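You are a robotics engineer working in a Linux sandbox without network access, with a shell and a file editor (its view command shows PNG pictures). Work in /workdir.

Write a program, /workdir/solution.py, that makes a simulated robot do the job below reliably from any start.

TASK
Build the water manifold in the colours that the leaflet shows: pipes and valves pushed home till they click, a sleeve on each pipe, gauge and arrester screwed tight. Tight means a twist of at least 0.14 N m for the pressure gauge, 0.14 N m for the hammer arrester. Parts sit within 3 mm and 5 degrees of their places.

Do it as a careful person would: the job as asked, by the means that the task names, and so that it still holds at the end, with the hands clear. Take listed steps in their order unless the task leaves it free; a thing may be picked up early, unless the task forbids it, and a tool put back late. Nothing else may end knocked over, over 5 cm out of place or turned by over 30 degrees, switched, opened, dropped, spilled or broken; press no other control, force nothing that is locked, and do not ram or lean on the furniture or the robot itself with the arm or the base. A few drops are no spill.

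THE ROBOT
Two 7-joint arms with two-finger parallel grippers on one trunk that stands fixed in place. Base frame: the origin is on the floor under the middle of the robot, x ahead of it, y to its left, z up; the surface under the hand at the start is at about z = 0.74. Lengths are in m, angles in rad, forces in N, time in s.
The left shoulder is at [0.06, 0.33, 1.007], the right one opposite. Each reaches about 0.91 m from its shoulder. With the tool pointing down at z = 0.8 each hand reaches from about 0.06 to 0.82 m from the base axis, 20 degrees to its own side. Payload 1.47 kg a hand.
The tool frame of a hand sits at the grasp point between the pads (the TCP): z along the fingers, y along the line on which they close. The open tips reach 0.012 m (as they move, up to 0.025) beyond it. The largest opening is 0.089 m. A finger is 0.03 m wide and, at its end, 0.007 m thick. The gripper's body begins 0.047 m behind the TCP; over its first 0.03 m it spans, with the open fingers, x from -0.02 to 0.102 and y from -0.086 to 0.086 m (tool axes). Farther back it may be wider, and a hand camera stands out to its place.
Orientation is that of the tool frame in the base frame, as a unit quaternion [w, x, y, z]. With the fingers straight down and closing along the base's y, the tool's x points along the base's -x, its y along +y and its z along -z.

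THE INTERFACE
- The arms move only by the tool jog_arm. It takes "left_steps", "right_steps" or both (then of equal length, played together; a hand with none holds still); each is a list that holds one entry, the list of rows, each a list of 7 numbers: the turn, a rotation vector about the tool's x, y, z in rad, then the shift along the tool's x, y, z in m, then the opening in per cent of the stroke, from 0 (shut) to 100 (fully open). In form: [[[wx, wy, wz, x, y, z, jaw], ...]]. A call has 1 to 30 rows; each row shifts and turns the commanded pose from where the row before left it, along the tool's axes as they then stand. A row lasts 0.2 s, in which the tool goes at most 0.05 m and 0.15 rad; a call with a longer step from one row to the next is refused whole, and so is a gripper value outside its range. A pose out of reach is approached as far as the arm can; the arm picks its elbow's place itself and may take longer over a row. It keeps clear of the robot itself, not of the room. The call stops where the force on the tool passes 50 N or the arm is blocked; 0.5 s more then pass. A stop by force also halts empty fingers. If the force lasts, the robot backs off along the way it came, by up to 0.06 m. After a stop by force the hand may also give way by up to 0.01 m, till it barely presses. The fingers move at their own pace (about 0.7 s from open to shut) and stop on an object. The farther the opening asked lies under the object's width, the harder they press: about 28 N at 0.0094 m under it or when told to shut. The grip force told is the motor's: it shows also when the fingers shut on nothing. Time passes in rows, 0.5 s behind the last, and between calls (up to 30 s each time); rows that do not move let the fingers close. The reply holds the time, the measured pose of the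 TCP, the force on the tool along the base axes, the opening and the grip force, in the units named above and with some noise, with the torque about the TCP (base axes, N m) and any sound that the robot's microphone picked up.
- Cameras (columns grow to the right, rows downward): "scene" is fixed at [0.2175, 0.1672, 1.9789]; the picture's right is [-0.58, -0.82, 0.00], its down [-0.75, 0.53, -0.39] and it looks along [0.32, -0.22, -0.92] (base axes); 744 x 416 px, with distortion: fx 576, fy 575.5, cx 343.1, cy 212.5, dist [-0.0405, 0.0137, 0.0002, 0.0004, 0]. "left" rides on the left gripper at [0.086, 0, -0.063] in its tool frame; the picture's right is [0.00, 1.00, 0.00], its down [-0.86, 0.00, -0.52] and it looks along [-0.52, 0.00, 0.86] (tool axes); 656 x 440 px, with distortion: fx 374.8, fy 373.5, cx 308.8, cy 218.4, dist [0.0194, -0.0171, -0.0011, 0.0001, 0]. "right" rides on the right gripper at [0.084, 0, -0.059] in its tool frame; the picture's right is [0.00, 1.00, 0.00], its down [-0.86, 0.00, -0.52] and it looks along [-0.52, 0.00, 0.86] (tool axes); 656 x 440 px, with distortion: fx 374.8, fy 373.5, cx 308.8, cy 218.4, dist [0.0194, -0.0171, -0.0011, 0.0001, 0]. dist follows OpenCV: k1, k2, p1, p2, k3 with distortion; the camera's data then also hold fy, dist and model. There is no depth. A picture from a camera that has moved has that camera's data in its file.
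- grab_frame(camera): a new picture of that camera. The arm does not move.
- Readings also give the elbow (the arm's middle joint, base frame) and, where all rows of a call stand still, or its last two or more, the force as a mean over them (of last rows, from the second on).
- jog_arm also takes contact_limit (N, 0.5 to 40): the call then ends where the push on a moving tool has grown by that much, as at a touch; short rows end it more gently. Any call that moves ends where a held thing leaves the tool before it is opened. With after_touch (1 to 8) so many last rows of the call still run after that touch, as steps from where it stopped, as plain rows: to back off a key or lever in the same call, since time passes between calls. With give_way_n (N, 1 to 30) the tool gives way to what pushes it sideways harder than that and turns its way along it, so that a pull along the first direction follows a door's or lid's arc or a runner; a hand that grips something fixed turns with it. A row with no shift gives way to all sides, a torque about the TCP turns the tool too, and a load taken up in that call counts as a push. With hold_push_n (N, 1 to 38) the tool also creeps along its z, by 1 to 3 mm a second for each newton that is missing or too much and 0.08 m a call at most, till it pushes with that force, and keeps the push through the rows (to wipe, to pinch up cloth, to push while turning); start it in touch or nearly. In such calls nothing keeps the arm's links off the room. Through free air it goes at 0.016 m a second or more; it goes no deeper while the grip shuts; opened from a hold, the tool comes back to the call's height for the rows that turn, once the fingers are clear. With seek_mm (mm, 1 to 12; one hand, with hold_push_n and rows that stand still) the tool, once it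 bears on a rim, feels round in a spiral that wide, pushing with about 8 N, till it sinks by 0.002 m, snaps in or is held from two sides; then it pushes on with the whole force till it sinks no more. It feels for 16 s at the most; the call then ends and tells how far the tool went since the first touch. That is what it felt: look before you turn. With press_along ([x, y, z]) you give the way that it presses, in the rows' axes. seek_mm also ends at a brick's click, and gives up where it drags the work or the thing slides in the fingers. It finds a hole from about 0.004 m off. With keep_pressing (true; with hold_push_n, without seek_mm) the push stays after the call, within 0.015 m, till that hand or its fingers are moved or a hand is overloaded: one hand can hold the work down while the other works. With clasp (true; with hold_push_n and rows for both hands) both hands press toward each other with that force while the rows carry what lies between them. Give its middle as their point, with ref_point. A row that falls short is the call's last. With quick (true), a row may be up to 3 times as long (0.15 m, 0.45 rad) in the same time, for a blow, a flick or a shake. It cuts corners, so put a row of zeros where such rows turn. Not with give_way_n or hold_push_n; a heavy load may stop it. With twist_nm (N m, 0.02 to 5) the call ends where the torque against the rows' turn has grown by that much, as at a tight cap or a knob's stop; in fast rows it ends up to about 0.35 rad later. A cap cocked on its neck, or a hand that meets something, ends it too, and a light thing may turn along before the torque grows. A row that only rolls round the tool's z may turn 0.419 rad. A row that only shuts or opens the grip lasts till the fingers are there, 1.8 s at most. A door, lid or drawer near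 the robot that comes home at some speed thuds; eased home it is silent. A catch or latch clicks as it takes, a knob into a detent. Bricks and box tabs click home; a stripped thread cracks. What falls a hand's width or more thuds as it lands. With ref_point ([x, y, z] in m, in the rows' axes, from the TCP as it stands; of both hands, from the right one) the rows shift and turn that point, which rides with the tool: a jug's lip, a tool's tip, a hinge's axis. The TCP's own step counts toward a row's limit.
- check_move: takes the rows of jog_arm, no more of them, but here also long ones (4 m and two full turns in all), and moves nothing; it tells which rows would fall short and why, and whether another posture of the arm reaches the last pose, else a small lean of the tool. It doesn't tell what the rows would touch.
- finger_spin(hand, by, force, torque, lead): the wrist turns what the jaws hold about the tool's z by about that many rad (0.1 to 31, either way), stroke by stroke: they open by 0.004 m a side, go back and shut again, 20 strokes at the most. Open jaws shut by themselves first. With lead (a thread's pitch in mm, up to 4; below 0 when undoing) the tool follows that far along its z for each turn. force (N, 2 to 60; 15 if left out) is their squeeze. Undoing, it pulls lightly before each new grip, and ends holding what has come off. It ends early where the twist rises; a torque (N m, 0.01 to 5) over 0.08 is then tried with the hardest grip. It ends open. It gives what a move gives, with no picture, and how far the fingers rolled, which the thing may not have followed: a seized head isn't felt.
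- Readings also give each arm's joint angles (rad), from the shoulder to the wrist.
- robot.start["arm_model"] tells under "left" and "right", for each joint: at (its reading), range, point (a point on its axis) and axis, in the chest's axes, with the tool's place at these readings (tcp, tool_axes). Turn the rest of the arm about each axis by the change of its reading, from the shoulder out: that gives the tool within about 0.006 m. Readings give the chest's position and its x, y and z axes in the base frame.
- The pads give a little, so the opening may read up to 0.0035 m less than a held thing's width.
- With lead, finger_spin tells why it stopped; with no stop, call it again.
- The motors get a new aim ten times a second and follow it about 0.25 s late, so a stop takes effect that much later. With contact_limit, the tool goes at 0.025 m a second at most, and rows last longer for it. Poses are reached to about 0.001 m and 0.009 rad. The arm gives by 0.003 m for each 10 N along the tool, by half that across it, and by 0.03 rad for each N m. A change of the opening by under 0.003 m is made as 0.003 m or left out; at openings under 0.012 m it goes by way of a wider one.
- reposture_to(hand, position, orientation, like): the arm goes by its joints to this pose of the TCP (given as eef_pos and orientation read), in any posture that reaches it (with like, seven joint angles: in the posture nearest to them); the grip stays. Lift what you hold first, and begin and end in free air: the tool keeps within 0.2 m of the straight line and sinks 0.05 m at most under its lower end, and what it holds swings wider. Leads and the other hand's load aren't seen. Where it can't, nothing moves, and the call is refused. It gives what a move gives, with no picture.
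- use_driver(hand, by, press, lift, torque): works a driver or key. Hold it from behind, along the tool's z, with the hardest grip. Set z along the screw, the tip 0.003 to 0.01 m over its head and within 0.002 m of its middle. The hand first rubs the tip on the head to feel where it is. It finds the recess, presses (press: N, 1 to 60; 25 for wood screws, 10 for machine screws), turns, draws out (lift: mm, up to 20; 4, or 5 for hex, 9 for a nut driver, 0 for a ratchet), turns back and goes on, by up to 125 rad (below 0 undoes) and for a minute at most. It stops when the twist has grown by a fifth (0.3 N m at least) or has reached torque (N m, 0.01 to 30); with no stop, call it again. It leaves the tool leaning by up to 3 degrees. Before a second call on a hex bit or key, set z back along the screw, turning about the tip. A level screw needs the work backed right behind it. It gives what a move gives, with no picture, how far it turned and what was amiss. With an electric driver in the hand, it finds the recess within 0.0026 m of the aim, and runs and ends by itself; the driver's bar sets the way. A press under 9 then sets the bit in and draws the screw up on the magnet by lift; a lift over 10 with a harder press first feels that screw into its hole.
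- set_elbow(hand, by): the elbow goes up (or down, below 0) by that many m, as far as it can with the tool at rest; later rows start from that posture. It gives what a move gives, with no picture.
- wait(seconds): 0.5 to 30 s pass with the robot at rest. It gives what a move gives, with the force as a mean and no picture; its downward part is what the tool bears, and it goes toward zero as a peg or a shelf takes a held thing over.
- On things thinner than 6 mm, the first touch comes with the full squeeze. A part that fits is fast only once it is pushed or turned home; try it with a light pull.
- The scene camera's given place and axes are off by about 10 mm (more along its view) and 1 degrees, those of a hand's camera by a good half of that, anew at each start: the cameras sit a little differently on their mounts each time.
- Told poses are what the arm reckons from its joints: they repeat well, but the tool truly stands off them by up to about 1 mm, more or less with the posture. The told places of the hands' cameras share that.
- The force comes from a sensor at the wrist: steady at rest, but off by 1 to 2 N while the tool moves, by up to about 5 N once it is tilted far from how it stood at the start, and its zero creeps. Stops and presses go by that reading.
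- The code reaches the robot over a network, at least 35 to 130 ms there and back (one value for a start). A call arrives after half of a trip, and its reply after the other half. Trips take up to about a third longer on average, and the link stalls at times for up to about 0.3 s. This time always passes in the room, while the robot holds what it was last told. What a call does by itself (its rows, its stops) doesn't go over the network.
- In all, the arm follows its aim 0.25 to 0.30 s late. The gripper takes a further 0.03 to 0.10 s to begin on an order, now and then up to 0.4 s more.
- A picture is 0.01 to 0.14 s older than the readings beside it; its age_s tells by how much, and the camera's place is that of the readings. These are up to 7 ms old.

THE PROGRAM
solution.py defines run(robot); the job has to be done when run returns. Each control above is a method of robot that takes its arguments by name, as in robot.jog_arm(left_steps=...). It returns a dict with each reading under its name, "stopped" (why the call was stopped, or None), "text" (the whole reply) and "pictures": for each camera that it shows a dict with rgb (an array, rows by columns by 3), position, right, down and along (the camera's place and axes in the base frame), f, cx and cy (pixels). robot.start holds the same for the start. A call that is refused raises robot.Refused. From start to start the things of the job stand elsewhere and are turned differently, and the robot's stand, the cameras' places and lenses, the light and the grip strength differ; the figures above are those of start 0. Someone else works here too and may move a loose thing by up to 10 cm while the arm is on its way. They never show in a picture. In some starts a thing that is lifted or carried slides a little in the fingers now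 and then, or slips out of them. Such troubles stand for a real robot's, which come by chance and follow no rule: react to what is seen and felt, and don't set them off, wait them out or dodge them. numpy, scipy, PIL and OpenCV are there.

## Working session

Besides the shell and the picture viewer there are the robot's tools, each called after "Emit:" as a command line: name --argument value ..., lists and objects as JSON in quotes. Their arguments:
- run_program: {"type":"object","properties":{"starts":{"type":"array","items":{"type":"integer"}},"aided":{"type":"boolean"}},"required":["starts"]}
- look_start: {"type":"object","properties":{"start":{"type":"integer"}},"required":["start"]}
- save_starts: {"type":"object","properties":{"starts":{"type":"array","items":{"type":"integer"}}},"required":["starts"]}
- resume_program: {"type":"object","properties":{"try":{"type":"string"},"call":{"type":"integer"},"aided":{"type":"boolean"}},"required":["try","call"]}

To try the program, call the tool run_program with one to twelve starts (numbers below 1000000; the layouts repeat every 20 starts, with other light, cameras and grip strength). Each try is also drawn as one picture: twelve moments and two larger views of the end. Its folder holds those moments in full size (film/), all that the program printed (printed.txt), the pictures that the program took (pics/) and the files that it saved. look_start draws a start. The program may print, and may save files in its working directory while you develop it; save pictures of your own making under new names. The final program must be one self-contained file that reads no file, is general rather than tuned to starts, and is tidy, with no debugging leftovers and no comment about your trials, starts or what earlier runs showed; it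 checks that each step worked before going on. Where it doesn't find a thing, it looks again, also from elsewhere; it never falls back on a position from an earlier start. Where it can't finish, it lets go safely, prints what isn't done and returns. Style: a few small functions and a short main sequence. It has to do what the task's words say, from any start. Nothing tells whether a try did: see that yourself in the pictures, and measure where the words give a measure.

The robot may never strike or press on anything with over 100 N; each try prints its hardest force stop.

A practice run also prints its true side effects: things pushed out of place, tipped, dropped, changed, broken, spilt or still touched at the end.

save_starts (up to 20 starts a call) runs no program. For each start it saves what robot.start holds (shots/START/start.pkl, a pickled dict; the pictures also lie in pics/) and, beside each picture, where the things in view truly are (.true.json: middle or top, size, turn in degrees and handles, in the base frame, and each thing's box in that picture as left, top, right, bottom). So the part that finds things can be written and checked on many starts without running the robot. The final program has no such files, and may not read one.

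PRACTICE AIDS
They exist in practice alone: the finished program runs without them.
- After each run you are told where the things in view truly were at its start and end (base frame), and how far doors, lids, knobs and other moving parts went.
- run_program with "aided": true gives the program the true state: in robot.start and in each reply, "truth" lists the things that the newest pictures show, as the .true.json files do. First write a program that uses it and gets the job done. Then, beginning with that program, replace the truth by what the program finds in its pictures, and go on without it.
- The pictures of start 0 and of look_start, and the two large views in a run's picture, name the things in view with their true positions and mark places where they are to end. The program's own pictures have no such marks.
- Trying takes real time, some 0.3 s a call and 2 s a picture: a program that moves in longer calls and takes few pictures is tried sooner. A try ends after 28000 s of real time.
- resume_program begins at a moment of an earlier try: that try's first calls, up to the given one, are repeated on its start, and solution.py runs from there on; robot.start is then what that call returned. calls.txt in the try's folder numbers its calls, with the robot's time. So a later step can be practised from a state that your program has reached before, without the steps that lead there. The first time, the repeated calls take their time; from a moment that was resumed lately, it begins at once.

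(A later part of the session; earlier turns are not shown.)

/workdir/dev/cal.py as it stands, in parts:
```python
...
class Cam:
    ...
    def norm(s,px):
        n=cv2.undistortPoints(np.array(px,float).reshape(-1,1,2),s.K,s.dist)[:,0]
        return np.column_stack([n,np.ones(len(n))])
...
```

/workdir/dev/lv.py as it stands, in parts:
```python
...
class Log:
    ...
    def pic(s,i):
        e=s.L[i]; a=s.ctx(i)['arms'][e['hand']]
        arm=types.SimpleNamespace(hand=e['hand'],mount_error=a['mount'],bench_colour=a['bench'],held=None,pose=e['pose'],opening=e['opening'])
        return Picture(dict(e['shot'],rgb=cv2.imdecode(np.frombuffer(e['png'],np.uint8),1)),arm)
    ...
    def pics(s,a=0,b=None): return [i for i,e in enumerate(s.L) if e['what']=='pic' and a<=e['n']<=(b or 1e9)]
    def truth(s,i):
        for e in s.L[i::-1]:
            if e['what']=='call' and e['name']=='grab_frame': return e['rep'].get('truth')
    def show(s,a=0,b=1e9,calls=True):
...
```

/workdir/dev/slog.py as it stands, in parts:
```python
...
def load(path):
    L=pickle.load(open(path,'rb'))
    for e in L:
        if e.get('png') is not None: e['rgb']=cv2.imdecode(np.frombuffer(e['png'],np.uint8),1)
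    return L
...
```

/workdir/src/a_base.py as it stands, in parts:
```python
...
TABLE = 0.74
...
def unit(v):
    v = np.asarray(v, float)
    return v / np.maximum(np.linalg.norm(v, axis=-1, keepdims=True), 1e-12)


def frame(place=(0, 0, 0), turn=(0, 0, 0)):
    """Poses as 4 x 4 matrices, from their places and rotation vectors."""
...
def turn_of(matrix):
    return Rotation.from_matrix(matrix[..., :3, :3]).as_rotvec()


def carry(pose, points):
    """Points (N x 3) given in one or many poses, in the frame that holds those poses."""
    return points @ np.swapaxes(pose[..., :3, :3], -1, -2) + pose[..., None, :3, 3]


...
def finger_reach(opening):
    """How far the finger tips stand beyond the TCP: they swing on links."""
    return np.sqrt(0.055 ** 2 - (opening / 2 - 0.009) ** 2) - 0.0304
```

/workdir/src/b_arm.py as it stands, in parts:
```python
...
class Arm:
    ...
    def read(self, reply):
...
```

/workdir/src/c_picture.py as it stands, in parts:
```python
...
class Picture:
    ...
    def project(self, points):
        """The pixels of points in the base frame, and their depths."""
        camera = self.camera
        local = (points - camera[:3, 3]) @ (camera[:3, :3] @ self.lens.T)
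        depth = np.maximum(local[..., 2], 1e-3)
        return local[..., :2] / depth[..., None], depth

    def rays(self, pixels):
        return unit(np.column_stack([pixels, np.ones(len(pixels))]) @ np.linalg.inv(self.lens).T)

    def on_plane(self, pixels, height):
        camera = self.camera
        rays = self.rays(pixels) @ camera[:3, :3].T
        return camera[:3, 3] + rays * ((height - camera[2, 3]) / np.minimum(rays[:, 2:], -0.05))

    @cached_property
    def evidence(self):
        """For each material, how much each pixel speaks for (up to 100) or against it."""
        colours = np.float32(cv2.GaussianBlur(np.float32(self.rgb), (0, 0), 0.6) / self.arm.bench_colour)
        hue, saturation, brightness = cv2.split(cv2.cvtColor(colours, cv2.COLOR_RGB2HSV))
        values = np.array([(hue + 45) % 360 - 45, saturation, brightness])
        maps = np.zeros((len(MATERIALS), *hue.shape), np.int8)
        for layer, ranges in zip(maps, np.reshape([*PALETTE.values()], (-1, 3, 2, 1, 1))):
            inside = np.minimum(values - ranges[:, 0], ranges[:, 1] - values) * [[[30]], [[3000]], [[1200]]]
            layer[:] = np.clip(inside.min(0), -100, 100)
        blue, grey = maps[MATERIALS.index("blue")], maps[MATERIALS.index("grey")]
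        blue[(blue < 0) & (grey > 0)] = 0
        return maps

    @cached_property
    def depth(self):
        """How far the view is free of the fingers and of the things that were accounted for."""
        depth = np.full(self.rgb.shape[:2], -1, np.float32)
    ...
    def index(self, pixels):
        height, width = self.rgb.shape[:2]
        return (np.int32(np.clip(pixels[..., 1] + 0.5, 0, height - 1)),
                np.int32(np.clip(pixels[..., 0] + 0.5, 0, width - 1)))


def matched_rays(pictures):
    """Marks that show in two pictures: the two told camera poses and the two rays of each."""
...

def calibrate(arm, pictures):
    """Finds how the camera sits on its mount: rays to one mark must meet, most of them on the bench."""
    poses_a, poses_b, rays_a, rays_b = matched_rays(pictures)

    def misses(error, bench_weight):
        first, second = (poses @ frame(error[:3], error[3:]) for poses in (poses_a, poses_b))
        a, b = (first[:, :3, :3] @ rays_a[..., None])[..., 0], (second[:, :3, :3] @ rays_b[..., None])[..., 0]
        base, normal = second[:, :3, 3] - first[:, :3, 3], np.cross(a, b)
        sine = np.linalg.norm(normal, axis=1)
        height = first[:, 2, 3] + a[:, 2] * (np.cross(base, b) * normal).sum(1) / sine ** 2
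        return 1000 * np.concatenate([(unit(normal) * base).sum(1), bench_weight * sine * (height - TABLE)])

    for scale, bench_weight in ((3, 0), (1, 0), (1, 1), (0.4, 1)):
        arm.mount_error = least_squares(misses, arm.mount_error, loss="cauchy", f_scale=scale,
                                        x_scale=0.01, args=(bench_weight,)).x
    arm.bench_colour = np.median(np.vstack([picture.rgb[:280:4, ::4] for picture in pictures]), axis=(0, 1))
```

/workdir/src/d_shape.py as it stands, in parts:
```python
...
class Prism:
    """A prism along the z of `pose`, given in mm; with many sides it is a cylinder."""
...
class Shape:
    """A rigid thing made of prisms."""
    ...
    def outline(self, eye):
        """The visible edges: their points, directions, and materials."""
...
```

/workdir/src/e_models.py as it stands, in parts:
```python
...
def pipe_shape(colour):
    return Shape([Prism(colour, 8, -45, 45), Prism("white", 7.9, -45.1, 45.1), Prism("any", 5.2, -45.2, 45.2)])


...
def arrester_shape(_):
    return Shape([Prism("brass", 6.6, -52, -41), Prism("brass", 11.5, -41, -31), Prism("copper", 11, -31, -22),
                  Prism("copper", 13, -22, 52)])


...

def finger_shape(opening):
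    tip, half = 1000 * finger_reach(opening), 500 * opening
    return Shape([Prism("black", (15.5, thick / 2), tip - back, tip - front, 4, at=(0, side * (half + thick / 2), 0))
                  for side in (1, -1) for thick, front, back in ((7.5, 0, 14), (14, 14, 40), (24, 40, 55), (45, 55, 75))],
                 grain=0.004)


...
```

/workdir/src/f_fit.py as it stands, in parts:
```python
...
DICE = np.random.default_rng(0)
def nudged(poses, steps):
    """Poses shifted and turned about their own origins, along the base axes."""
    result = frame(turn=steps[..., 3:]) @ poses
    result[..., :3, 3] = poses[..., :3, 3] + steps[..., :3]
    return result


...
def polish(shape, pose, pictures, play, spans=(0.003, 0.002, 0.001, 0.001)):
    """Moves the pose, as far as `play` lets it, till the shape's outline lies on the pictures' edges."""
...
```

View /workdir/tmp/m2.png

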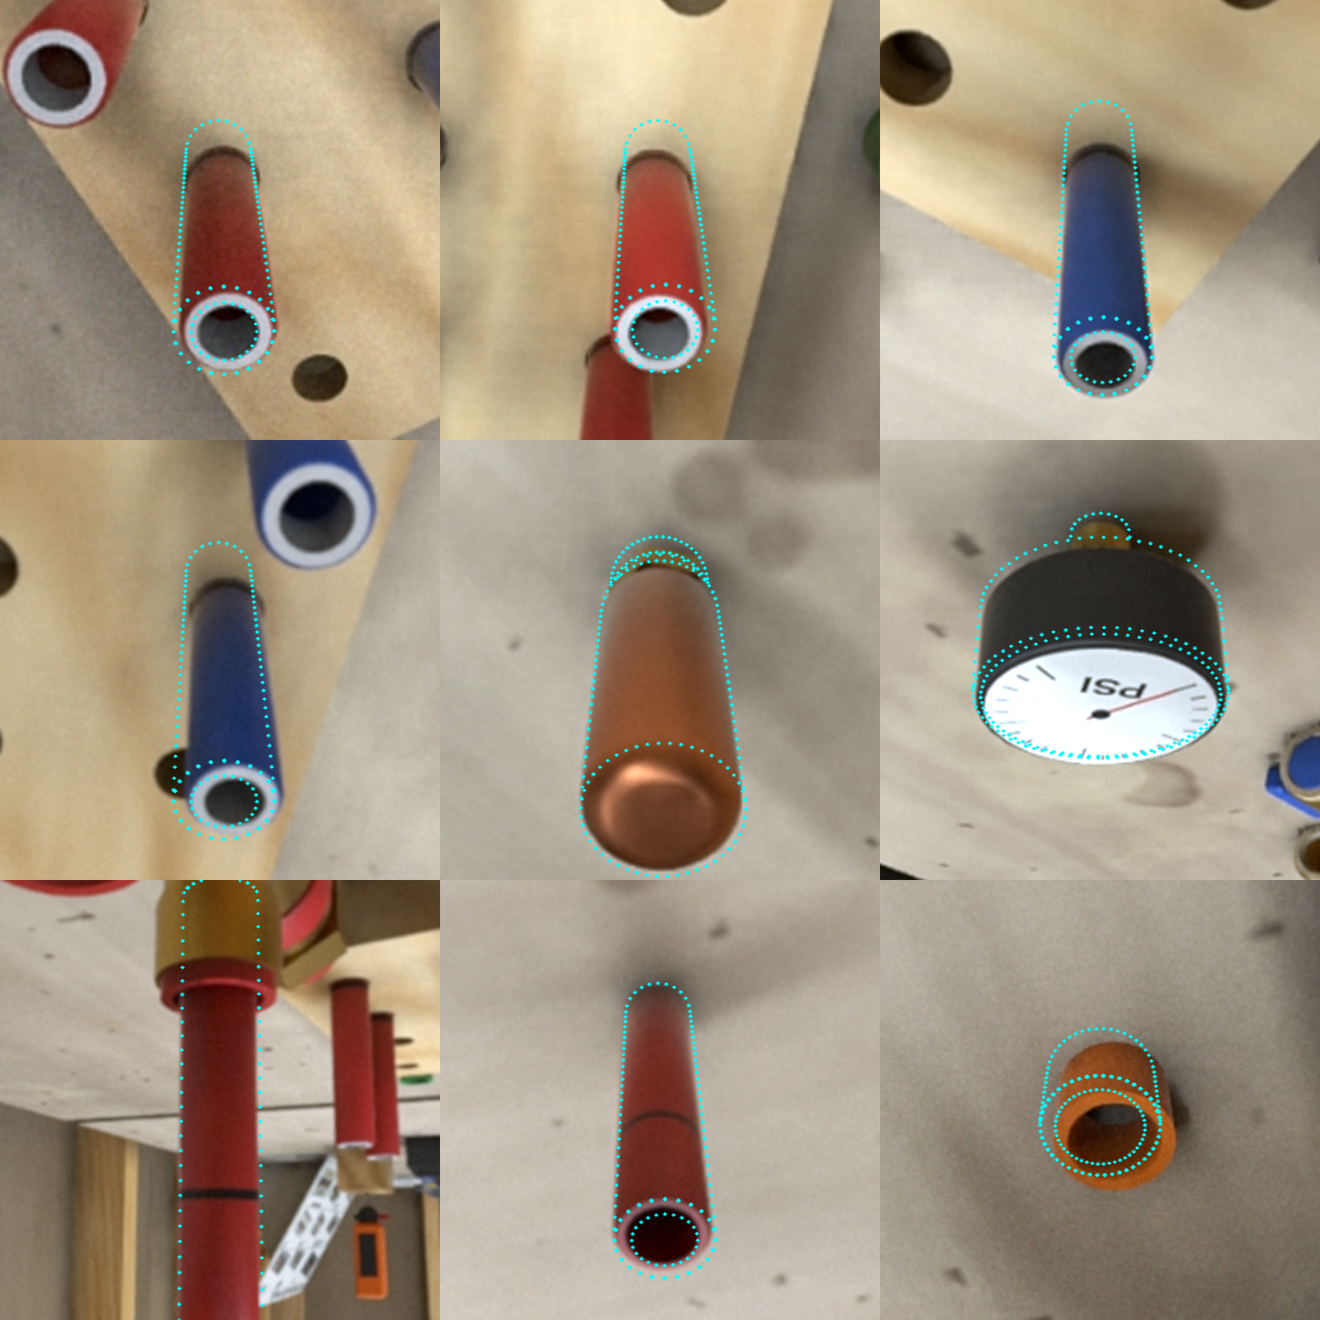

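```bash
cd /workdir/dev; cat > x.py <<'EOF'
from acc import *
for k,i in [(9,1303),(0,212),(9,1605),(0,845)]:
    g=Log(12,k); h=g.L[i]['hand']
    for e in g.L[i-5:i+4]:
        if e['what']=='call':
            r=e['rep']; print(e['n'],e['name'],round(e['t'],2),np.array(r[h+'_eef_pos'])*1e3,np.array(r[h+'_orientation']),np.array(r[h+'_joint angles']))
    s=g.L[i]['shot']; print({a:b for a,b in s.items() if a in('age_s','position')}); p=g.pic(i); print((np.linalg.inv(p.tool)@p.told)[:3,3]*1e3, turn_of(np.linalg.inv(p.tool)@p.told))
    print([t for t in g.truth(i) if 'box' in t][:8])
EOF
OMP_NUM_THREADS=1 python3 x.py | cut -c1-900
```

```text
817 jog_arm 1149.1 [ 577.7 -264.5 1067.4] [ 0.008  0.971 -0.237  0.026] [ 0.225  0.112 -0.091  1.63  -0.024  1.358  0.62 ]
818 reposture_to 1151.2 [478.7  23.  815.7] [0.001 0.814 0.581 0.   ] [ 0.644  0.447  0.061  1.908 -0.04   0.787 -0.51 ]
819 jog_arm 1151.9 [478.7  23.  816.1] [0.    0.815 0.58  0.001] [ 0.644  0.445  0.063  1.908 -0.038  0.787 -0.51 ]Traceback (most recent call last):
  File "/workdir/dev/x.py", line 6, in <module>
    r=e['rep']; print(e['n'],e['name'],round(e['t'],2),np.array(r[h+'_eef_pos'])*1e3,np.array(r[h+'_orientation']),np.array(r[h+'_joint angles']))
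                                                                ~^^^^^^^^^^^^^^
KeyError: 'right_eef_pos'
```

```bash
cd /workdir/dev; sed -i "s/if e\['what'\]=='call':/if e['what']=='call' and e['name']!='grab_frame':/" x.py; OMP_NUM_THREADS=1 python3 x.py | cut -c1-1100
```

```text
817 jog_arm 1149.1 [ 577.7 -264.5 1067.4] [ 0.008  0.971 -0.237  0.026] [ 0.225  0.112 -0.091  1.63  -0.024  1.358  0.62 ]
818 reposture_to 1151.2 [478.7  23.  815.7] [0.001 0.814 0.581 0.   ] [ 0.644  0.447  0.061  1.908 -0.04   0.787 -0.51 ]
819 jog_arm 1151.9 [478.7  23.  816.1] [0.    0.815 0.58  0.001] [ 0.644  0.445  0.063  1.908 -0.038  0.787 -0.51 ]
821 jog_arm 1153.8 [480.3  19.5 816. ] [0.    0.815 0.58  0.001] [ 0.637  0.442  0.061  1.913 -0.038  0.785 -0.518]
822 jog_arm 1156.6 [480.2  19.3 766.6] [0.    0.815 0.58  0.001] [ 0.637  0.538  0.059  1.929 -0.051  0.675 -0.51 ]
{'position': array([0.507, 0.105, 0.88 ]), 'age_s': 0.027}
[ 86.632   0.234 -63.459] [-0.426 -0.425  1.53 ]
[]
139 jog_arm 234.6 [ 440.  -156.1  843.5] [ 0.139  0.831  0.482 -0.24 ] [ 0.559  0.379  0.009  1.92  -0.26   1.36  -0.361]
140 jog_arm 235.4 [ 440.  -156.1  843.5] [ 0.139  0.831  0.482 -0.24 ] [ 0.559  0.379  0.009  1.92  -0.26   1.36  -0.361]
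{'position': array([ 0.491, -0.068,  0.849]), 'age_s': 0.034}
[ 82.983   0.538 -58.417] [-0.426 -0.426  1.528]
[]
1013 jog_arm 1395.1 [ 329.7  480.2 1100.2] [0.    0.989 0.    0.151] [-0.469 -0.798 -0.106  2.393  0.084  1.286 -0.567]
1014 reposture_to 1398.0 [615.3 315.3 879.1] [ 0.     0.812 -0.584 -0.001] [-0.084  0.375  0.124  1.815 -0.058  0.955 -1.18 ]
1015 jog_arm 1399.6 [615.4 315.3 879.2] [ 0.     0.812 -0.584 -0.001] [-0.084  0.375  0.124  1.815 -0.058  0.955 -1.18 ]
1017 jog_arm 1401.5 [614.3 315.6 879.1] [-0.001  0.81  -0.586 -0.001] [-0.086  0.372  0.126  1.82  -0.058  0.953 -1.187]
1018 jog_arm 1404.2 [613.9 315.6 829.7] [-0.001  0.81  -0.586 -0.001] [-0.051  0.443  0.086  1.868 -0.052  0.834 -1.19 ]
{'position': array([0.642, 0.233, 0.942]), 'age_s': 0.029}
[ 85.973   1.324 -63.038] [-0.425 -0.427  1.528]
[]
541 reposture_to 907.5 [ 603.5 -278.5 1092.3] [-0.005  0.9    0.427  0.093] [ 0.002  0.091  0.065  1.623  0.077  1.258 -0.838]
542 reposture_to 910.1 [613.2 128.4 880.1] [-0.066  0.641  0.762  0.058] [ 0.599  0.965  0.099  0.869  0.079  1.227 -1.115]
543 jog_arm 911.7 [612.1 128.9 879. ] [-0.066  0.64   0.763  0.058] [ 0.6    0.963  0.099  0.874  0.079  1.222 -1.115]
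545 jog_arm 913.7 [611.6 126.4 879.1] [-0.066  0.641  0.762  0.058] [ 0.597  0.949  0.099  0.901  0.079  1.211 -1.119]
546 jog_arm 916.3 [612.2 126.3 829.5] [-0.066  0.641  0.762  0.058] [ 0.592  0.988  0.105  0.976  0.077  1.1   -1.131]
{'position': array([0.6  , 0.199, 0.952]), 'age_s': 0.04}
[ 82.929   0.272 -59.197] [-0.424 -0.427  1.53 ]
[]
```

```bash
cd /workdir/dev; cat > x.py <<'EOF'
from acc import *
C=pickle.load(open('/workdir/tmp/cal.pkl','rb')); S=np.array([1e3,1e3,1e3,57.3,57.3,57.3])
for k in (0,1,9):
    g=Log(12,k); P=[g.pic(i) for i in g.pics()[:12]]
    for h in('left','right'):
        Q=[p for p in P if p.arm.hand==h]; print(k,h,len(Q),Q[0].arm.mount_error*S,C[k,h]*S, len(matched_rays(Q)[0]))
        print(np.array([(np.linalg.inv(p.tool)@p.told)[:3,3]*1e3 for p in Q]).T)
EOF
OMP_NUM_THREADS=1 python3 x.py | cut -c1-1100
```

```text
0 left 6 [-2.407  1.346 -7.317 -0.156  0.426  0.211] [-2.626  1.41  -7.39  -0.121  0.412  0.157] 1123
[[ 85.964  86.045  85.523  85.122  86.909  86.318]
 [ -1.381  -1.2    -1.107  -0.455  -1.06   -1.094]
 [-62.9   -62.773 -63.617 -63.568 -63.006 -62.874]]
0 right 6 [ -3.358   1.58  -18.381   0.213   0.43   -0.438] [ -3.487   1.162 -18.496   0.165   0.443  -0.446] 1582
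[[ 83.542  83.47   83.239  83.217  84.232  83.671]
 [  0.637   0.666   0.892   0.325   0.565   0.486]
 [-58.647 -59.003 -59.344 -59.218 -59.002 -58.696]]
1 left 6 [ 3.613  2.885 -1.864  1.124 -0.55   0.307] [ 3.625  3.079 -1.817  1.162 -0.533  0.313] 1005
[[ 87.23   87.02   86.33   85.563  87.948  86.8  ]
 [ -0.743  -1.025  -1.08   -1.329   0.126  -0.15 ]
 [-62.532 -62.299 -62.523 -63.392 -62.674 -62.018]]
1 right 6 [-3.484 -5.924  2.727 -0.363 -0.106  0.626] [-3.681 -6.272  2.748 -0.413 -0.075  0.624] 1481
[[ 86.177  85.849  85.639  85.643  85.941  86.243]
 [  0.277   0.605   0.265  -0.468   0.728   0.702]
 [-63.158 -63.819 -64.213 -63.539 -63.128 -63.31 ]]
9 left 6 [-3.232  0.964  3.38   0.037 -0.162  0.309] [-3.166  1.653  3.203  0.144 -0.156  0.316] 1343
[[ 84.685  84.961  85.293  85.874  84.938  85.103]
 [ -0.024   0.019   0.543   1.274  -0.741  -0.311]
 [-63.499 -63.811 -63.916 -63.178 -62.74  -64.377]]
9 right 6 [ 1.167  5.55  13.371  0.476  0.235  0.282] [ 0.556  4.241 12.95   0.405  0.333  0.323] 1073
[[ 86.713  86.782  86.787  86.657  86.565  86.663]
 [ -0.402  -0.525   0.25    0.512  -0.473  -0.21 ]
 [-62.881 -62.58  -62.698 -63.124 -63.506 -62.684]]
```

```bash
cd /workdir/dev; cat > x.py <<'EOF'
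from acc import *
g=Log(12,0)
i=g.pics()[3]; np.set_printoptions(precision=7); print(g.L[i]['shot'], {k:v for k,v in g.L[i-1]['rep'].items() if k!='truth'}, g.L[i-2]['rep']['left_eef_pos'], g.L[i-2]['rep']['left_orientation'])
np.set_printoptions(precision=2)
R=[]
for i in g.pics():
    e=g.L[i]
    if e['hand']!='right': continue
    s=e['shot']; told=frame(s["position"], turn_of(np.transpose([s["right"], s["down"], s["along"]]))); M=np.linalg.inv(e['pose'])@told
    prev=[c for c in g.L[i-6:i] if c['what']=='call' and c['name']!='grab_frame'][-2:]
    R.append([*M[:3,3]*1e3,*turn_of(M)*1e3,prev[0]['name']=='reposture_to',np.linalg.norm(np.subtract(prev[0]['rep']['right_eef_pos'],prev[-1]['rep']['right_eef_pos']))*1e3])
R=np.array(R)
for m in (R[:,6]==1,R[:,6]==0): print(m.sum(),R[m].mean(0),R[m].std(0))
print(R[R[:,6]==0])
EOF
OMP_NUM_THREADS=1 python3 x.py | cut -c1-1100
```

```text
{'position': array([0.4602, 0.1365, 1.156 ]), 'right': array([-0.939 , -0.3438,  0.0037]), 'down': array([-0.3438,  0.939 ,  0.0024]), 'along': array([-0.0043,  0.0009, -1.    ]), 'f': 374.8, 'cx': 308.8, 'cy': 218.4, 'fy': 373.5, 'dist': array([ 0.0194, -0.0171, -0.0011,  0.0001,  0.    ]), 'model': 'radial', 'age_s': 0.044, 'rgb': None} {'stopped': None, 'text': 'taken', 'taken': ''} [0.4457, 0.1741, 1.0577] [0.154, 0.79, -0.552, 0.218]
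281 [  83.63    0.57  -58.98 -426.27 -426.75 1528.46    1.      0.53] [0.35 0.26 0.26 1.11 0.96 0.87 0.   0.37]
12 [  83.37    0.57  -58.85 -425.66 -426.84 1528.35    0.      0.06] [0.2  0.39 0.24 0.9  1.03 0.71 0.   0.05]
[[  82.98    0.54  -58.42 -425.59 -425.77 1528.04    0.      0.  ]
 [  83.58    0.51  -58.99 -427.14 -426.65 1527.61    0.      0.1 ]
 [  83.55    0.94  -58.97 -424.04 -427.16 1527.83    0.      0.1 ]
 [  83.36    0.64  -59.04 -425.5  -428.14 1527.55    0.      0.  ]
 [  83.47    0.86  -58.71 -424.29 -428.67 1528.63    0.      0.  ]
 [  83.22    0.52  -59.16 -425.81 -427.14 1529.17    0.      0.1 ]
 [  83.29   -0.5   -58.49 -425.44 -426.67 1527.53    0.      0.1 ]
 [  83.57    1.1   -58.67 -425.51 -427.78 1528.65    0.      0.  ]
 [  83.65    0.72  -58.72 -427.25 -426.01 1527.65    0.      0.1 ]
 [  83.31    0.57  -59.05 -425.68 -426.89 1529.66    0.      0.1 ]
 [  83.08    0.26  -59.1  -426.16 -424.67 1528.87    0.      0.  ]
 [  83.34    0.65  -58.94 -425.54 -426.48 1529.05    0.      0.1 ]]
```

```bash
cd /workdir/dev; cat > x.py <<'EOF'
from acc import *
for k in (0,9):
    g=Log(12,k)
    for e in g.L:
        if e['what']=='call' and (e['args'].get('hold_push_n') or 'heard' in e['rep']['text']) : g.show(e['n'],e['n'])
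print(next(e['rep']['text'] for e in g.L if e['what']=='call' and 'as much as was asked' in e['rep']['text']))
print(next(e['rep']['text'] for e in g.L if e['what']=='call' and 'it sank' in e['rep']['text']))
EOF
OMP_NUM_THREADS=1 python3 x.py | grep -v "^[0-9]*  " | cut -c1-250 | awk '!/^(left|right|chest)/' | head -90
```

```text
160 266s r jog 3r [0. 0. 0.] {'hold_push_n': 8, 'seek_mm': 3} [ 593.5 -262.1  855.5] y115 l-1 F [ 1. -0.  1.] o49.6 the right tool went since the first touch: [0.0006, 0.0044, -0.0052] | stopped in row 3 (right hand): it sank and bears again, or is h
215 474s r fin  {'by': 31, 'lead': 1.41, 'torque': 0.22} [ 663.9 -269.1  909. ] y175 l12 F [ 1. -0. -0.] o0.0 heard: thud, thud, thud | fingers rolled: 3.316 | strokes: 2 | stopped: the grip shut on nothing
522 876s l jog 3r [0. 0. 0.] {'hold_push_n': 8, 'seek_mm': 3} [682.  -65.7 882.8] y145 l9 F [ 0. -0.  1.] o15.7 the left tool went since the first touch: [0.0011, 0.0046, -0.0228] | stopped in row 3 (left hand): it sank and bears again, or is held fr
524 880s l jog 10r [0. 0. 0.] {'hold_push_n': 30} [682.4 -67.4 881.9] y145 l11 F [-15.   8.  30.] o15.7 
530 891s l jog 15r [0. 0. 0.] {'hold_push_n': 38} [692.8 -72.4 918.3] y145 l11 F [-9.  6. 38.] o0.0 
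531 892s l jog 1r [ 1.4  0.2 -7.1]  [692.6 -72.  917.5] y145 l11 F [-8.  6. 31.] o0.0 heard: snap
558 933s r jog 10r [0. 0. 0.] {'hold_push_n': 30} [ 690.3 -118.9  905.5] y-120 l8 F [-4.  2. 29.] o15.7 
564 945s r jog 15r [0. 0. 0.] {'hold_push_n': 38} [ 690.7 -120.4  848.6] y-120 l7 F [-22.  -8.  39.] o0.0 
569 954s r jog 15r [0. 0. 0.] {'hold_push_n': 38} [ 689.6 -119.6  848.9] y-120 l7 F [-22.  -8.  39.] o0.0 
867 1331s r jog 10r [0. 0. 0.] {'hold_push_n': 30} [ 702.1 -187.1  907. ] y-165 l-3 F [ 0. -0. 29.] o15.7 
873 1344s r jog 15r [0. 0. 0.] {'hold_push_n': 38} [ 670.8 -196.   848.9] y-166 l-4 F [-20.  -4.  38.] o0.0 
878 1354s r jog 15r [0. 0. 0.] {'hold_push_n': 38} [ 671.7 -196.1  849.2] y-165 l-4 F [-21.  -4.  38.] o0.0 
979 1501s r jog 3r [0. 0. 0.] {'hold_push_n': 8, 'seek_mm': 3} [ 673.1 -174.5  881.2] y-47 l-30 F [1. 1. 0.] o15.7 the right tool went since the first touch: [0.0022, 0.0016, -0.0032] | stopped in row 3 (right hand): it sank and bears again, or is he
981 1505s r jog 10r [0. 0. 0.] {'hold_push_n': 30} [ 673.3 -174.   880.5] y-48 l-31 F [-16.  -4.  31.] o15.7 
987 1515s r jog 15r [0. 0. 0.] {'hold_push_n': 38} [ 688.9 -195.5  919.1] y-47 l-31 F [-10.  -7.  38.] o0.0 
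991 1519s r jog 6r [12.  -0.  20.2] {'contact_limit': 6} [ 686.  -192.8  919. ] y-47 l-31 F [1. 0. 1.] o0.0 heard: snap | stopped in row 3 (right hand): the force on the tool changed by as much as was asked; the commanded pose now lies on the row's l
992 1522s r jog 15r [0. 0. 0.] {'hold_push_n': 38} [ 687.6 -192.6  918.7] y-47 l-31 F [-16.  -6.  38.] o0.0 
1016 1558s l jog 10r [0. 0. 0.] {'hold_push_n': 30} [603.4 -77.4 904.4] y150 l-6 F [ 3. -1. 29.] o15.7 
1022 1569s l jog 15r [0. 0. 0.] {'hold_push_n': 38} [583.1 -65.9 865.4] y150 l-6 F [-22.  15.  39.] o0.0 
1027 1577s l jog 15r [0. 0. 0.] {'hold_push_n': 38} [584.  -65.5 866.1] y150 l-6 F [-20.  15.  38.] o0.0 
1479 2144s r jog 10r [0. 0. 0.] {'hold_push_n': 30} [ 617.4 -117.3  904.9] y-155 l-5 F [ 3.  2. 28.] o16.0 
1485 2156s r jog 15r [0. 0. 0.] {'hold_push_n': 38} [ 585.  -134.   848.9] y-155 l-7 F [-16.  -6.  38.] o0.0 
1490 2166s r jog 15r [0. 0. 0.] {'hold_push_n': 38} [ 584.4 -134.1  849.1] y-155 l-7 F [-16.  -6.  38.] o0.0 
2070 2900s r jog 10r [0. 0. 0.] {'hold_push_n': 30} [ 605.9 -185.9  906.4] y-166 l15 F [ 0. -0. 29.] o15.7 
2076 2912s r jog 15r [0. 0. 0.] {'hold_push_n': 38} [ 602.4 -187.8  849.1] y-165 l13 F [-20.  -6.  38.] o0.0 
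2081 2922s r jog 15r [0. 0. 0.] {'hold_push_n': 38} [ 602.8 -188.1  848.9] y-166 l13 F [-20.  -6.  38.] o0.0 
2624 3622s r rep   [586.1 -73.7 891.7] y-161 l-8 F [10. 10.  7.] o15.7 heard: thud | stopped (right hand): the force on the tool passed its limit at 50 N (the readings are from after the stop); the commanded pose is now the measure
150 252s l rep   [624.5  -4.2 882.4] y150 l1 F [-3. -7. -1.] o0.0 heard: thud | stopped (left hand): the held thing left the tool; the commanded pose is now the measured one
359 529s l jog 10r [0. 0. 0.] {'hold_push_n': 30} [697.  124.2 906. ] y155 l2 F [-1. -1. 29.] o16.0 
365 541s l jog 15r [0. 0. 0.] {'hold_push_n': 38} [684.2 128.8 849.5] y155 l0 F [-20.   6.  39.] o0.0 
370 550s l jog 15r [0. 0. 0.] {'hold_push_n': 38} [683.8 129.  849.4] y155 l0 F [-19.   6.  39.] o0.0 
445 645s l jog 10r [0. 0. 0.] {'hold_push_n': 30} [678.2 108.  874.4] y71 l-52 F [-5.  3. 29.] o16.0 
451 653s l jog 15r [0. 0. 0.] {'hold_push_n': 38} [675.7 107.4 904.9] y69 l-50 F [ 0. -1.  1.] o0.0 stopped in row 4 (left hand): the force on the tool passed its limit at 50 N (the readings are from after the stop); the commanded pose is now the mea
456 660s l jog 15r [0. 0. 0.] {'hold_push_n': 38} [677.2 101.5 899.3] y68 l-50 F [-11. -10.  37.] o0.0 
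481 696s l jog 3r [0. 0. 0.] {'hold_push_n': 8, 'seek_mm': 3} [685.2  68.2 882.9] y114 l-2 F [ 1. -0.  2.] o16.0 the left tool went since the first touch: [-0.0015, 0.0016, -0.0087] | stopped in row 3 (left hand): it sank and bears again, or is held 
483 700s l jog 10r [0. 0. 0.] {'hold_push_n': 30} [685.9  68.1 881.4] y114 l-1 F [-12.   5.  29.] o16.0 
489 710s l jog 15r [0. 0. 0.] {'hold_push_n': 38} [685.5  66.4 915.2] y114 l-1 F [-13.   6.  39.] o0.0 heard: snap
568 810s l jog 10r [0. 0. 0.] {'hold_push_n': 30} [695.1  10.9 905.8] y-175 l8 F [-1.  3. 29.] o15.6 
570 813s l jog 5r [  8.8   1.  -58. ]  [691.2   9.8 936.2] y-175 l6 F [ 0. -0. -0.] o25.5 heard: thud
574 821s l jog 15r [0. 0. 0.] {'hold_push_n': 38} [696.2  10.  849.6] y-175 l7 F [-23.  12.  39.] o0.0 
579 830s l jog 15r [0. 0. 0.] {'hold_push_n': 38} [696.1  10.2 849.5] y-175 l7 F [-22.  12.  39.] o0.0 
714 1009s l jog 10r [0. 0. 0.] {'hold_push_n': 30} [684.4  13.3 891.3] y105 l-1 F [-12.   8.  30.] o15.6 
720 1019s l jog 15r [0. 0. 0.] {'hold_push_n': 38} [685.3   6.3 885.6] y105 l-1 F [-4.  2. 32.] o15.6 
725 1026s l jog 15r [0. 0. 0.] {'hold_push_n': 38} [685.3   6.2 868. ] y105 l-1 F [-2.  1. 32.] o15.6 
751 1061s l jog 10r [0. 0. 0.] {'hold_push_n': 30} [607.5 127.  906.2] y165 l1 F [-2.  2. 30.] o16.0 
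757 1073s l jog 15r [0. 0. 0.] {'hold_push_n': 38} [594.3 129.4 849.2] y165 l-0 F [-21.   8.  37.] o0.0 
762 1082s l jog 15r [0. 0. 0.] {'hold_push_n': 38} [594.8 129.  849.4] y165 l-0 F [-19.   7.  38.] o0.0 
1029 1419s l jog 10r [0. 0. 0.] {'hold_push_n': 30} [600.1  66.  894.6] y145 l-5 F [-16.   5.  30.] o15.6 
1035 1430s l jog 15r [0. 0. 0.] {'hold_push_n': 38} [584.5  76.  916. ] y145 l-3 F [-15.   8.  38.] o0.0 heard: snap
1059 1462s l jog 10r [0. 0. 0.] {'hold_push_n': 30} [609.   -8.2 875.1] y120 l3 F [-2. -0. 27.] o15.6 
1065 1472s l jog 15r [0. 0. 0.] {'hold_push_n': 38} [593.3   8.8 849.5] y120 l1 F [-18.  11.  38.] o0.0 
1070 1479s l jog 15r [0. 0. 0.] {'hold_push_n': 38} [593.1   9.2 849.5] y120 l1 F [-17.  10.  38.] o0.0 
1397 1887s l jog 3r [0. 0. 0.] {'hold_push_n': 8, 'seek_mm': 3} [672.3 131.3 919.6] y154 l54 F [-1.  0.  7.] o22.4 the left tool went since the first touch: [-0.0013, -0.0026, -0.0004]
time: 125.7
stopped in row 11 (right hand): the force on the tool changed by as much as was asked; the commanded pose now lies on the row's line, as far along as the tool got
time: 696.2
the left tool went since the first touch: [-0.0015, 0.0016, -0.0087]
stops so far: 7, the hardest at 318 N
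stopped in row 3 (left hand): it sank and bears again, or is held from two sides; the commanded pose is now the measured one
```

```bash
cd /workdir
python3 - <<'EOF'
import re
def sub(p,a,b):
    s=open(p).read(); assert a in s,(p,a); open(p,'w').write(s.replace(a,b))
sub('src/c_picture.py','''    @cached_property
    def depth(self):''','''    @cached_property
    def slopes(self):
        """For each pixel, how the colour changes there: a complex number of size up to 1, at twice the angle."""
        logs = cv2.GaussianBlur(np.log(np.float32(self.rgb) + 15), (0, 0), 1.1)
        change = cv2.Sobel(logs, -1, 1, 0) + 1j * cv2.Sobel(logs, -1, 0, 1)
        strength = (np.abs(change) ** 2).sum(2)
        return (change ** 2).sum(2) / (strength + 0.02 + 5 * np.median(strength))

    @cached_property
    def depth(self):''')
sub('src/c_picture.py',s:=open('src/c_picture.py').read().split('def calibrate')[1],'''(arm, pictures):
    """Finds how the camera sits on its mount: rays to one mark must meet, and the finger tips be in their place."""
    arm.bench_colour = np.median(np.vstack([picture.rgb[:280:4, ::4] for picture in pictures]), axis=(0, 1))
    poses_a, poses_b, rays_a, rays_b = matched_rays(pictures)

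    def misses(error, bench_weight=1):
        first, second = (poses @ frame(error[:3], error[3:]) for poses in (poses_a, poses_b))
        a, b = (first[:, :3, :3] @ rays_a[..., None])[..., 0], (second[:, :3, :3] @ rays_b[..., None])[..., 0]
        base, normal = second[:, :3, 3] - first[:, :3, 3], np.cross(a, b)
        sine = np.linalg.norm(normal, axis=1)
        height = first[:, 2, 3] + a[:, 2] * (np.cross(base, b) * normal).sum(1) / sine ** 2
        return 1000 * np.concatenate([(unit(normal) * base).sum(1), bench_weight * sine * (height - TABLE)])

    def pivoted(turn):
        return np.append(told - frame(turn=turn)[:3, :3] @ seen, turn)

    solve = partial(least_squares, loss="cauchy", x_scale=0.01)
    for scale, bench_weight in ((3, 0), (1, 0), (1, 1), (0.4, 1)):
        arm.mount_error = solve(misses, arm.mount_error, f_scale=scale, args=(bench_weight,)).x
    told, seen = np.median([sight_fingers(picture) for picture in pictures], axis=0)
    arm.mount_error = pivoted(solve(lambda turn: misses(pivoted(turn)), arm.mount_error[3:], f_scale=0.4).x)


def sight_fingers(picture):
    """The point between the finger tips in the camera's axes: as the robot tells it, and as the picture shows it."""
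    tool = settle(tip_shape(picture.opening), picture.tool, [picture], np.diag([0.002, 0.002, 0.001, 0, 0, 0]))[0]
    del picture.depth
    return [(np.linalg.inv(camera) @ pose)[:3, 3] for camera, pose in ((picture.told, picture.tool), (picture.camera, tool))]
''')
sub('src/e_models.py','''    return Shape([Prism(colour, 8, -45, 45), Prism("white", 7.9, -45.1, 45.1), Prism("any", 5.2, -45.2, 45.2)])''',
'''    return Shape([Prism(colour, 8, -44, 44), Prism("any", 7.2, -45, -44), Prism("white", 7.2, 44, 45),
                  Prism("any", 5.2, -45.1, 45.1), Prism("any", 8.05, -23.5, -22.5)])''')
sub('src/e_models.py','''Prism("copper", 13, -22, 52)])''','''Prism("copper", 13, -22, 47), Prism("copper", 11, 47, 52)])''')
sub('src/e_models.py','''def finger_shape(opening):''','''def tip_shape(opening):
    tip, half = 1000 * finger_reach(opening), 500 * opening
    return Shape([Prism("black", (15.2, thick / 2), tip - back, tip - front, 4, at=(0, side * (half + thick / 2), 0))
                  for side in (1, -1) for thick, front, back in ((2, 1, 30), (6.9, 2.1, 12))], grain=0.001)


def finger_shape(opening):''')
s=open('src/f_fit.py').read()
s+='''

def agreement(shape, pose, poses, pictures):
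    """For poses near `pose`: the share of the outline that runs along edges of the pictures."""
    total, length = np.zeros(len(poses)), 0.5
    for picture in pictures:
        points, ways, _ = shape.outline((np.linalg.inv(pose) @ picture.camera)[:3, 3])
        pixels, depths = picture.project(carry(pose, points))
        free = depths < picture.depth[picture.index(pixels)] + 0.004
        run = (picture.project(carry(pose, points + 1e-4 * ways))[0] - pixels)[free] @ (1, 1j)
        slopes = picture.slopes[picture.index(picture.project(carry(poses, points[free]))[0])]
        total -= (slopes @ (np.conj(run) ** 2 / (np.abs(run) + 1e-9))).real
        length += np.abs(run).sum()
    return total / length


def settle(shape, pose, pictures, play):
    """The pose within the play whose outline the pictures bear out best, and how well they do."""
    steps = np.zeros((1, 6))
    for scale in (1.2, 0.5, 0.2):
        steps = np.vstack([steps, DICE.choice(steps, 400) + scale * DICE.normal(size=(400, 6)) * play.any(1)])
        worth = agreement(shape, pose, nudged(pose, steps @ play), pictures) - 0.015 * (steps ** 2).sum(1)
        steps = steps[np.argsort(-worth)[:8]]
    pose = polish(shape, nudged(pose, steps[0] @ play), pictures, 0.5 * play, spans=(0.0007, 0.0005))
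    return pose, agreement(shape, pose, pose[None], pictures)[0]
'''
open('src/f_fit.py','w').write(s)
EOF
cd dev; cat > x.py <<'EOF'
from acc import *
np.set_printoptions(precision=2,suppress=True,linewidth=220)
C=pickle.load(open('/workdir/tmp/cal.pkl','rb')); S=np.array([1e3,1e3,1e3,57.3,57.3,57.3]); N={}
for k in (0,1,9):
    g=Log(12,k); P=[g.pic(i) for i in g.pics()[:12]]
    for h in('left','right'):
        Q=[p for p in P if p.arm.hand==h]; a=Q[0].arm
        for p in Q: p.arm=a
        print(np.array([np.subtract(*sight_fingers(p)) for p in Q]).T*1e3)
        old=a.mount_error; calibrate(a,Q); N[k,h]=a.mount_error
        a2=types.SimpleNamespace(mount_error=np.zeros(6),hand=h); R=[p for p in pics(k,False)[1][:12] if p.arm.hand==h]
        for p in R: p.arm=a2
        calibrate(a2,R)
        print(k,h,old*S,C[k,h]*S,'->',a.mount_error*S,a2.mount_error*S)
pickle.dump(N,open('/workdir/tmp/cal12.pkl','wb'))
EOF
OMP_NUM_THREADS=1 python3 x.py
```

```text
[[-0.69 -0.7  -0.97 -1.71 -0.84 -0.78]
 [ 1.82  1.83  1.01  0.9   2.58  2.1 ]
 [-7.74 -7.57 -7.24 -7.6  -7.21 -7.34]]
0 left [-2.41  1.35 -7.32 -0.16  0.43  0.21] [-2.63  1.41 -7.39 -0.12  0.41  0.16] -> [-1.23  1.64 -7.43 -0.12  0.3   0.22] [-1.22  1.83 -7.41 -0.08  0.26  0.14]
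[[ -2.67  -2.5   -2.7   -2.23  -2.56  -2.68]
 [  0.69   0.57   0.23   0.44   1.23   0.97]
 [-18.75 -18.59 -18.32 -18.64 -18.23 -18.65]]
0 right [ -3.36   1.58 -18.38   0.21   0.43  -0.44] [ -3.49   1.16 -18.5    0.17   0.44  -0.45] -> [ -3.84   0.94 -18.6    0.13   0.48  -0.44] [ -4.09   1.23 -18.61   0.18   0.51  -0.45]
[[ 2.58  2.94  3.06  3.32  1.71  1.98]
 [ 3.32  3.2   2.61  1.6   3.9   3.3 ]
 [-1.27 -1.63 -1.77 -1.48 -0.81 -2.02]]
1 left [ 3.61  2.88 -1.86  1.12 -0.55  0.31] [ 3.62  3.08 -1.82  1.16 -0.53  0.31] -> [ 4.01  5.91 -2.5   1.52 -0.6   0.27] [ 3.77  5.91 -2.47  1.53 -0.58  0.29]
[[-4.65 -4.96 -4.62 -4.11 -5.18 -4.76]
 [-4.72 -5.21 -5.45 -5.24 -4.92 -4.7 ]
 [ 2.06  2.25  2.65  2.16  1.98  2.26]]
1 right [-3.48 -5.92  2.73 -0.36 -0.11  0.63] [-3.68 -6.27  2.75 -0.41 -0.08  0.62] -> [-4.19 -5.66  2.41 -0.33 -0.02  0.63] [-4.23 -5.7   2.53 -0.34 -0.01  0.63]
[[-4.06 -4.12 -4.84 -5.58 -3.32 -4.01]
 [ 0.63  0.55  1.04  1.89  1.26  0.62]
 [ 3.56  3.99  3.93  3.91  3.05  4.61]]
9 left [-3.23  0.96  3.38  0.04 -0.16  0.31] [-3.17  1.65  3.2   0.14 -0.16  0.32] -> [-3.72  0.74  3.97  0.01 -0.1   0.33] [-3.83  0.9   3.88  0.05 -0.07  0.34]
[[ 1.69  1.84  0.79  0.71  1.89  1.45]
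 [ 2.9   3.11  3.16  3.01  2.67  3.11]
 [12.74 12.16 12.77 13.   13.08 12.69]]
9 right [ 1.17  5.55 13.37  0.48  0.24  0.28] [ 0.56  4.24 12.95  0.4   0.33  0.32] -> [ 1.42  3.36 12.5   0.21  0.22  0.29] [ 1.47  3.51 12.46  0.32  0.22  0.33]
```

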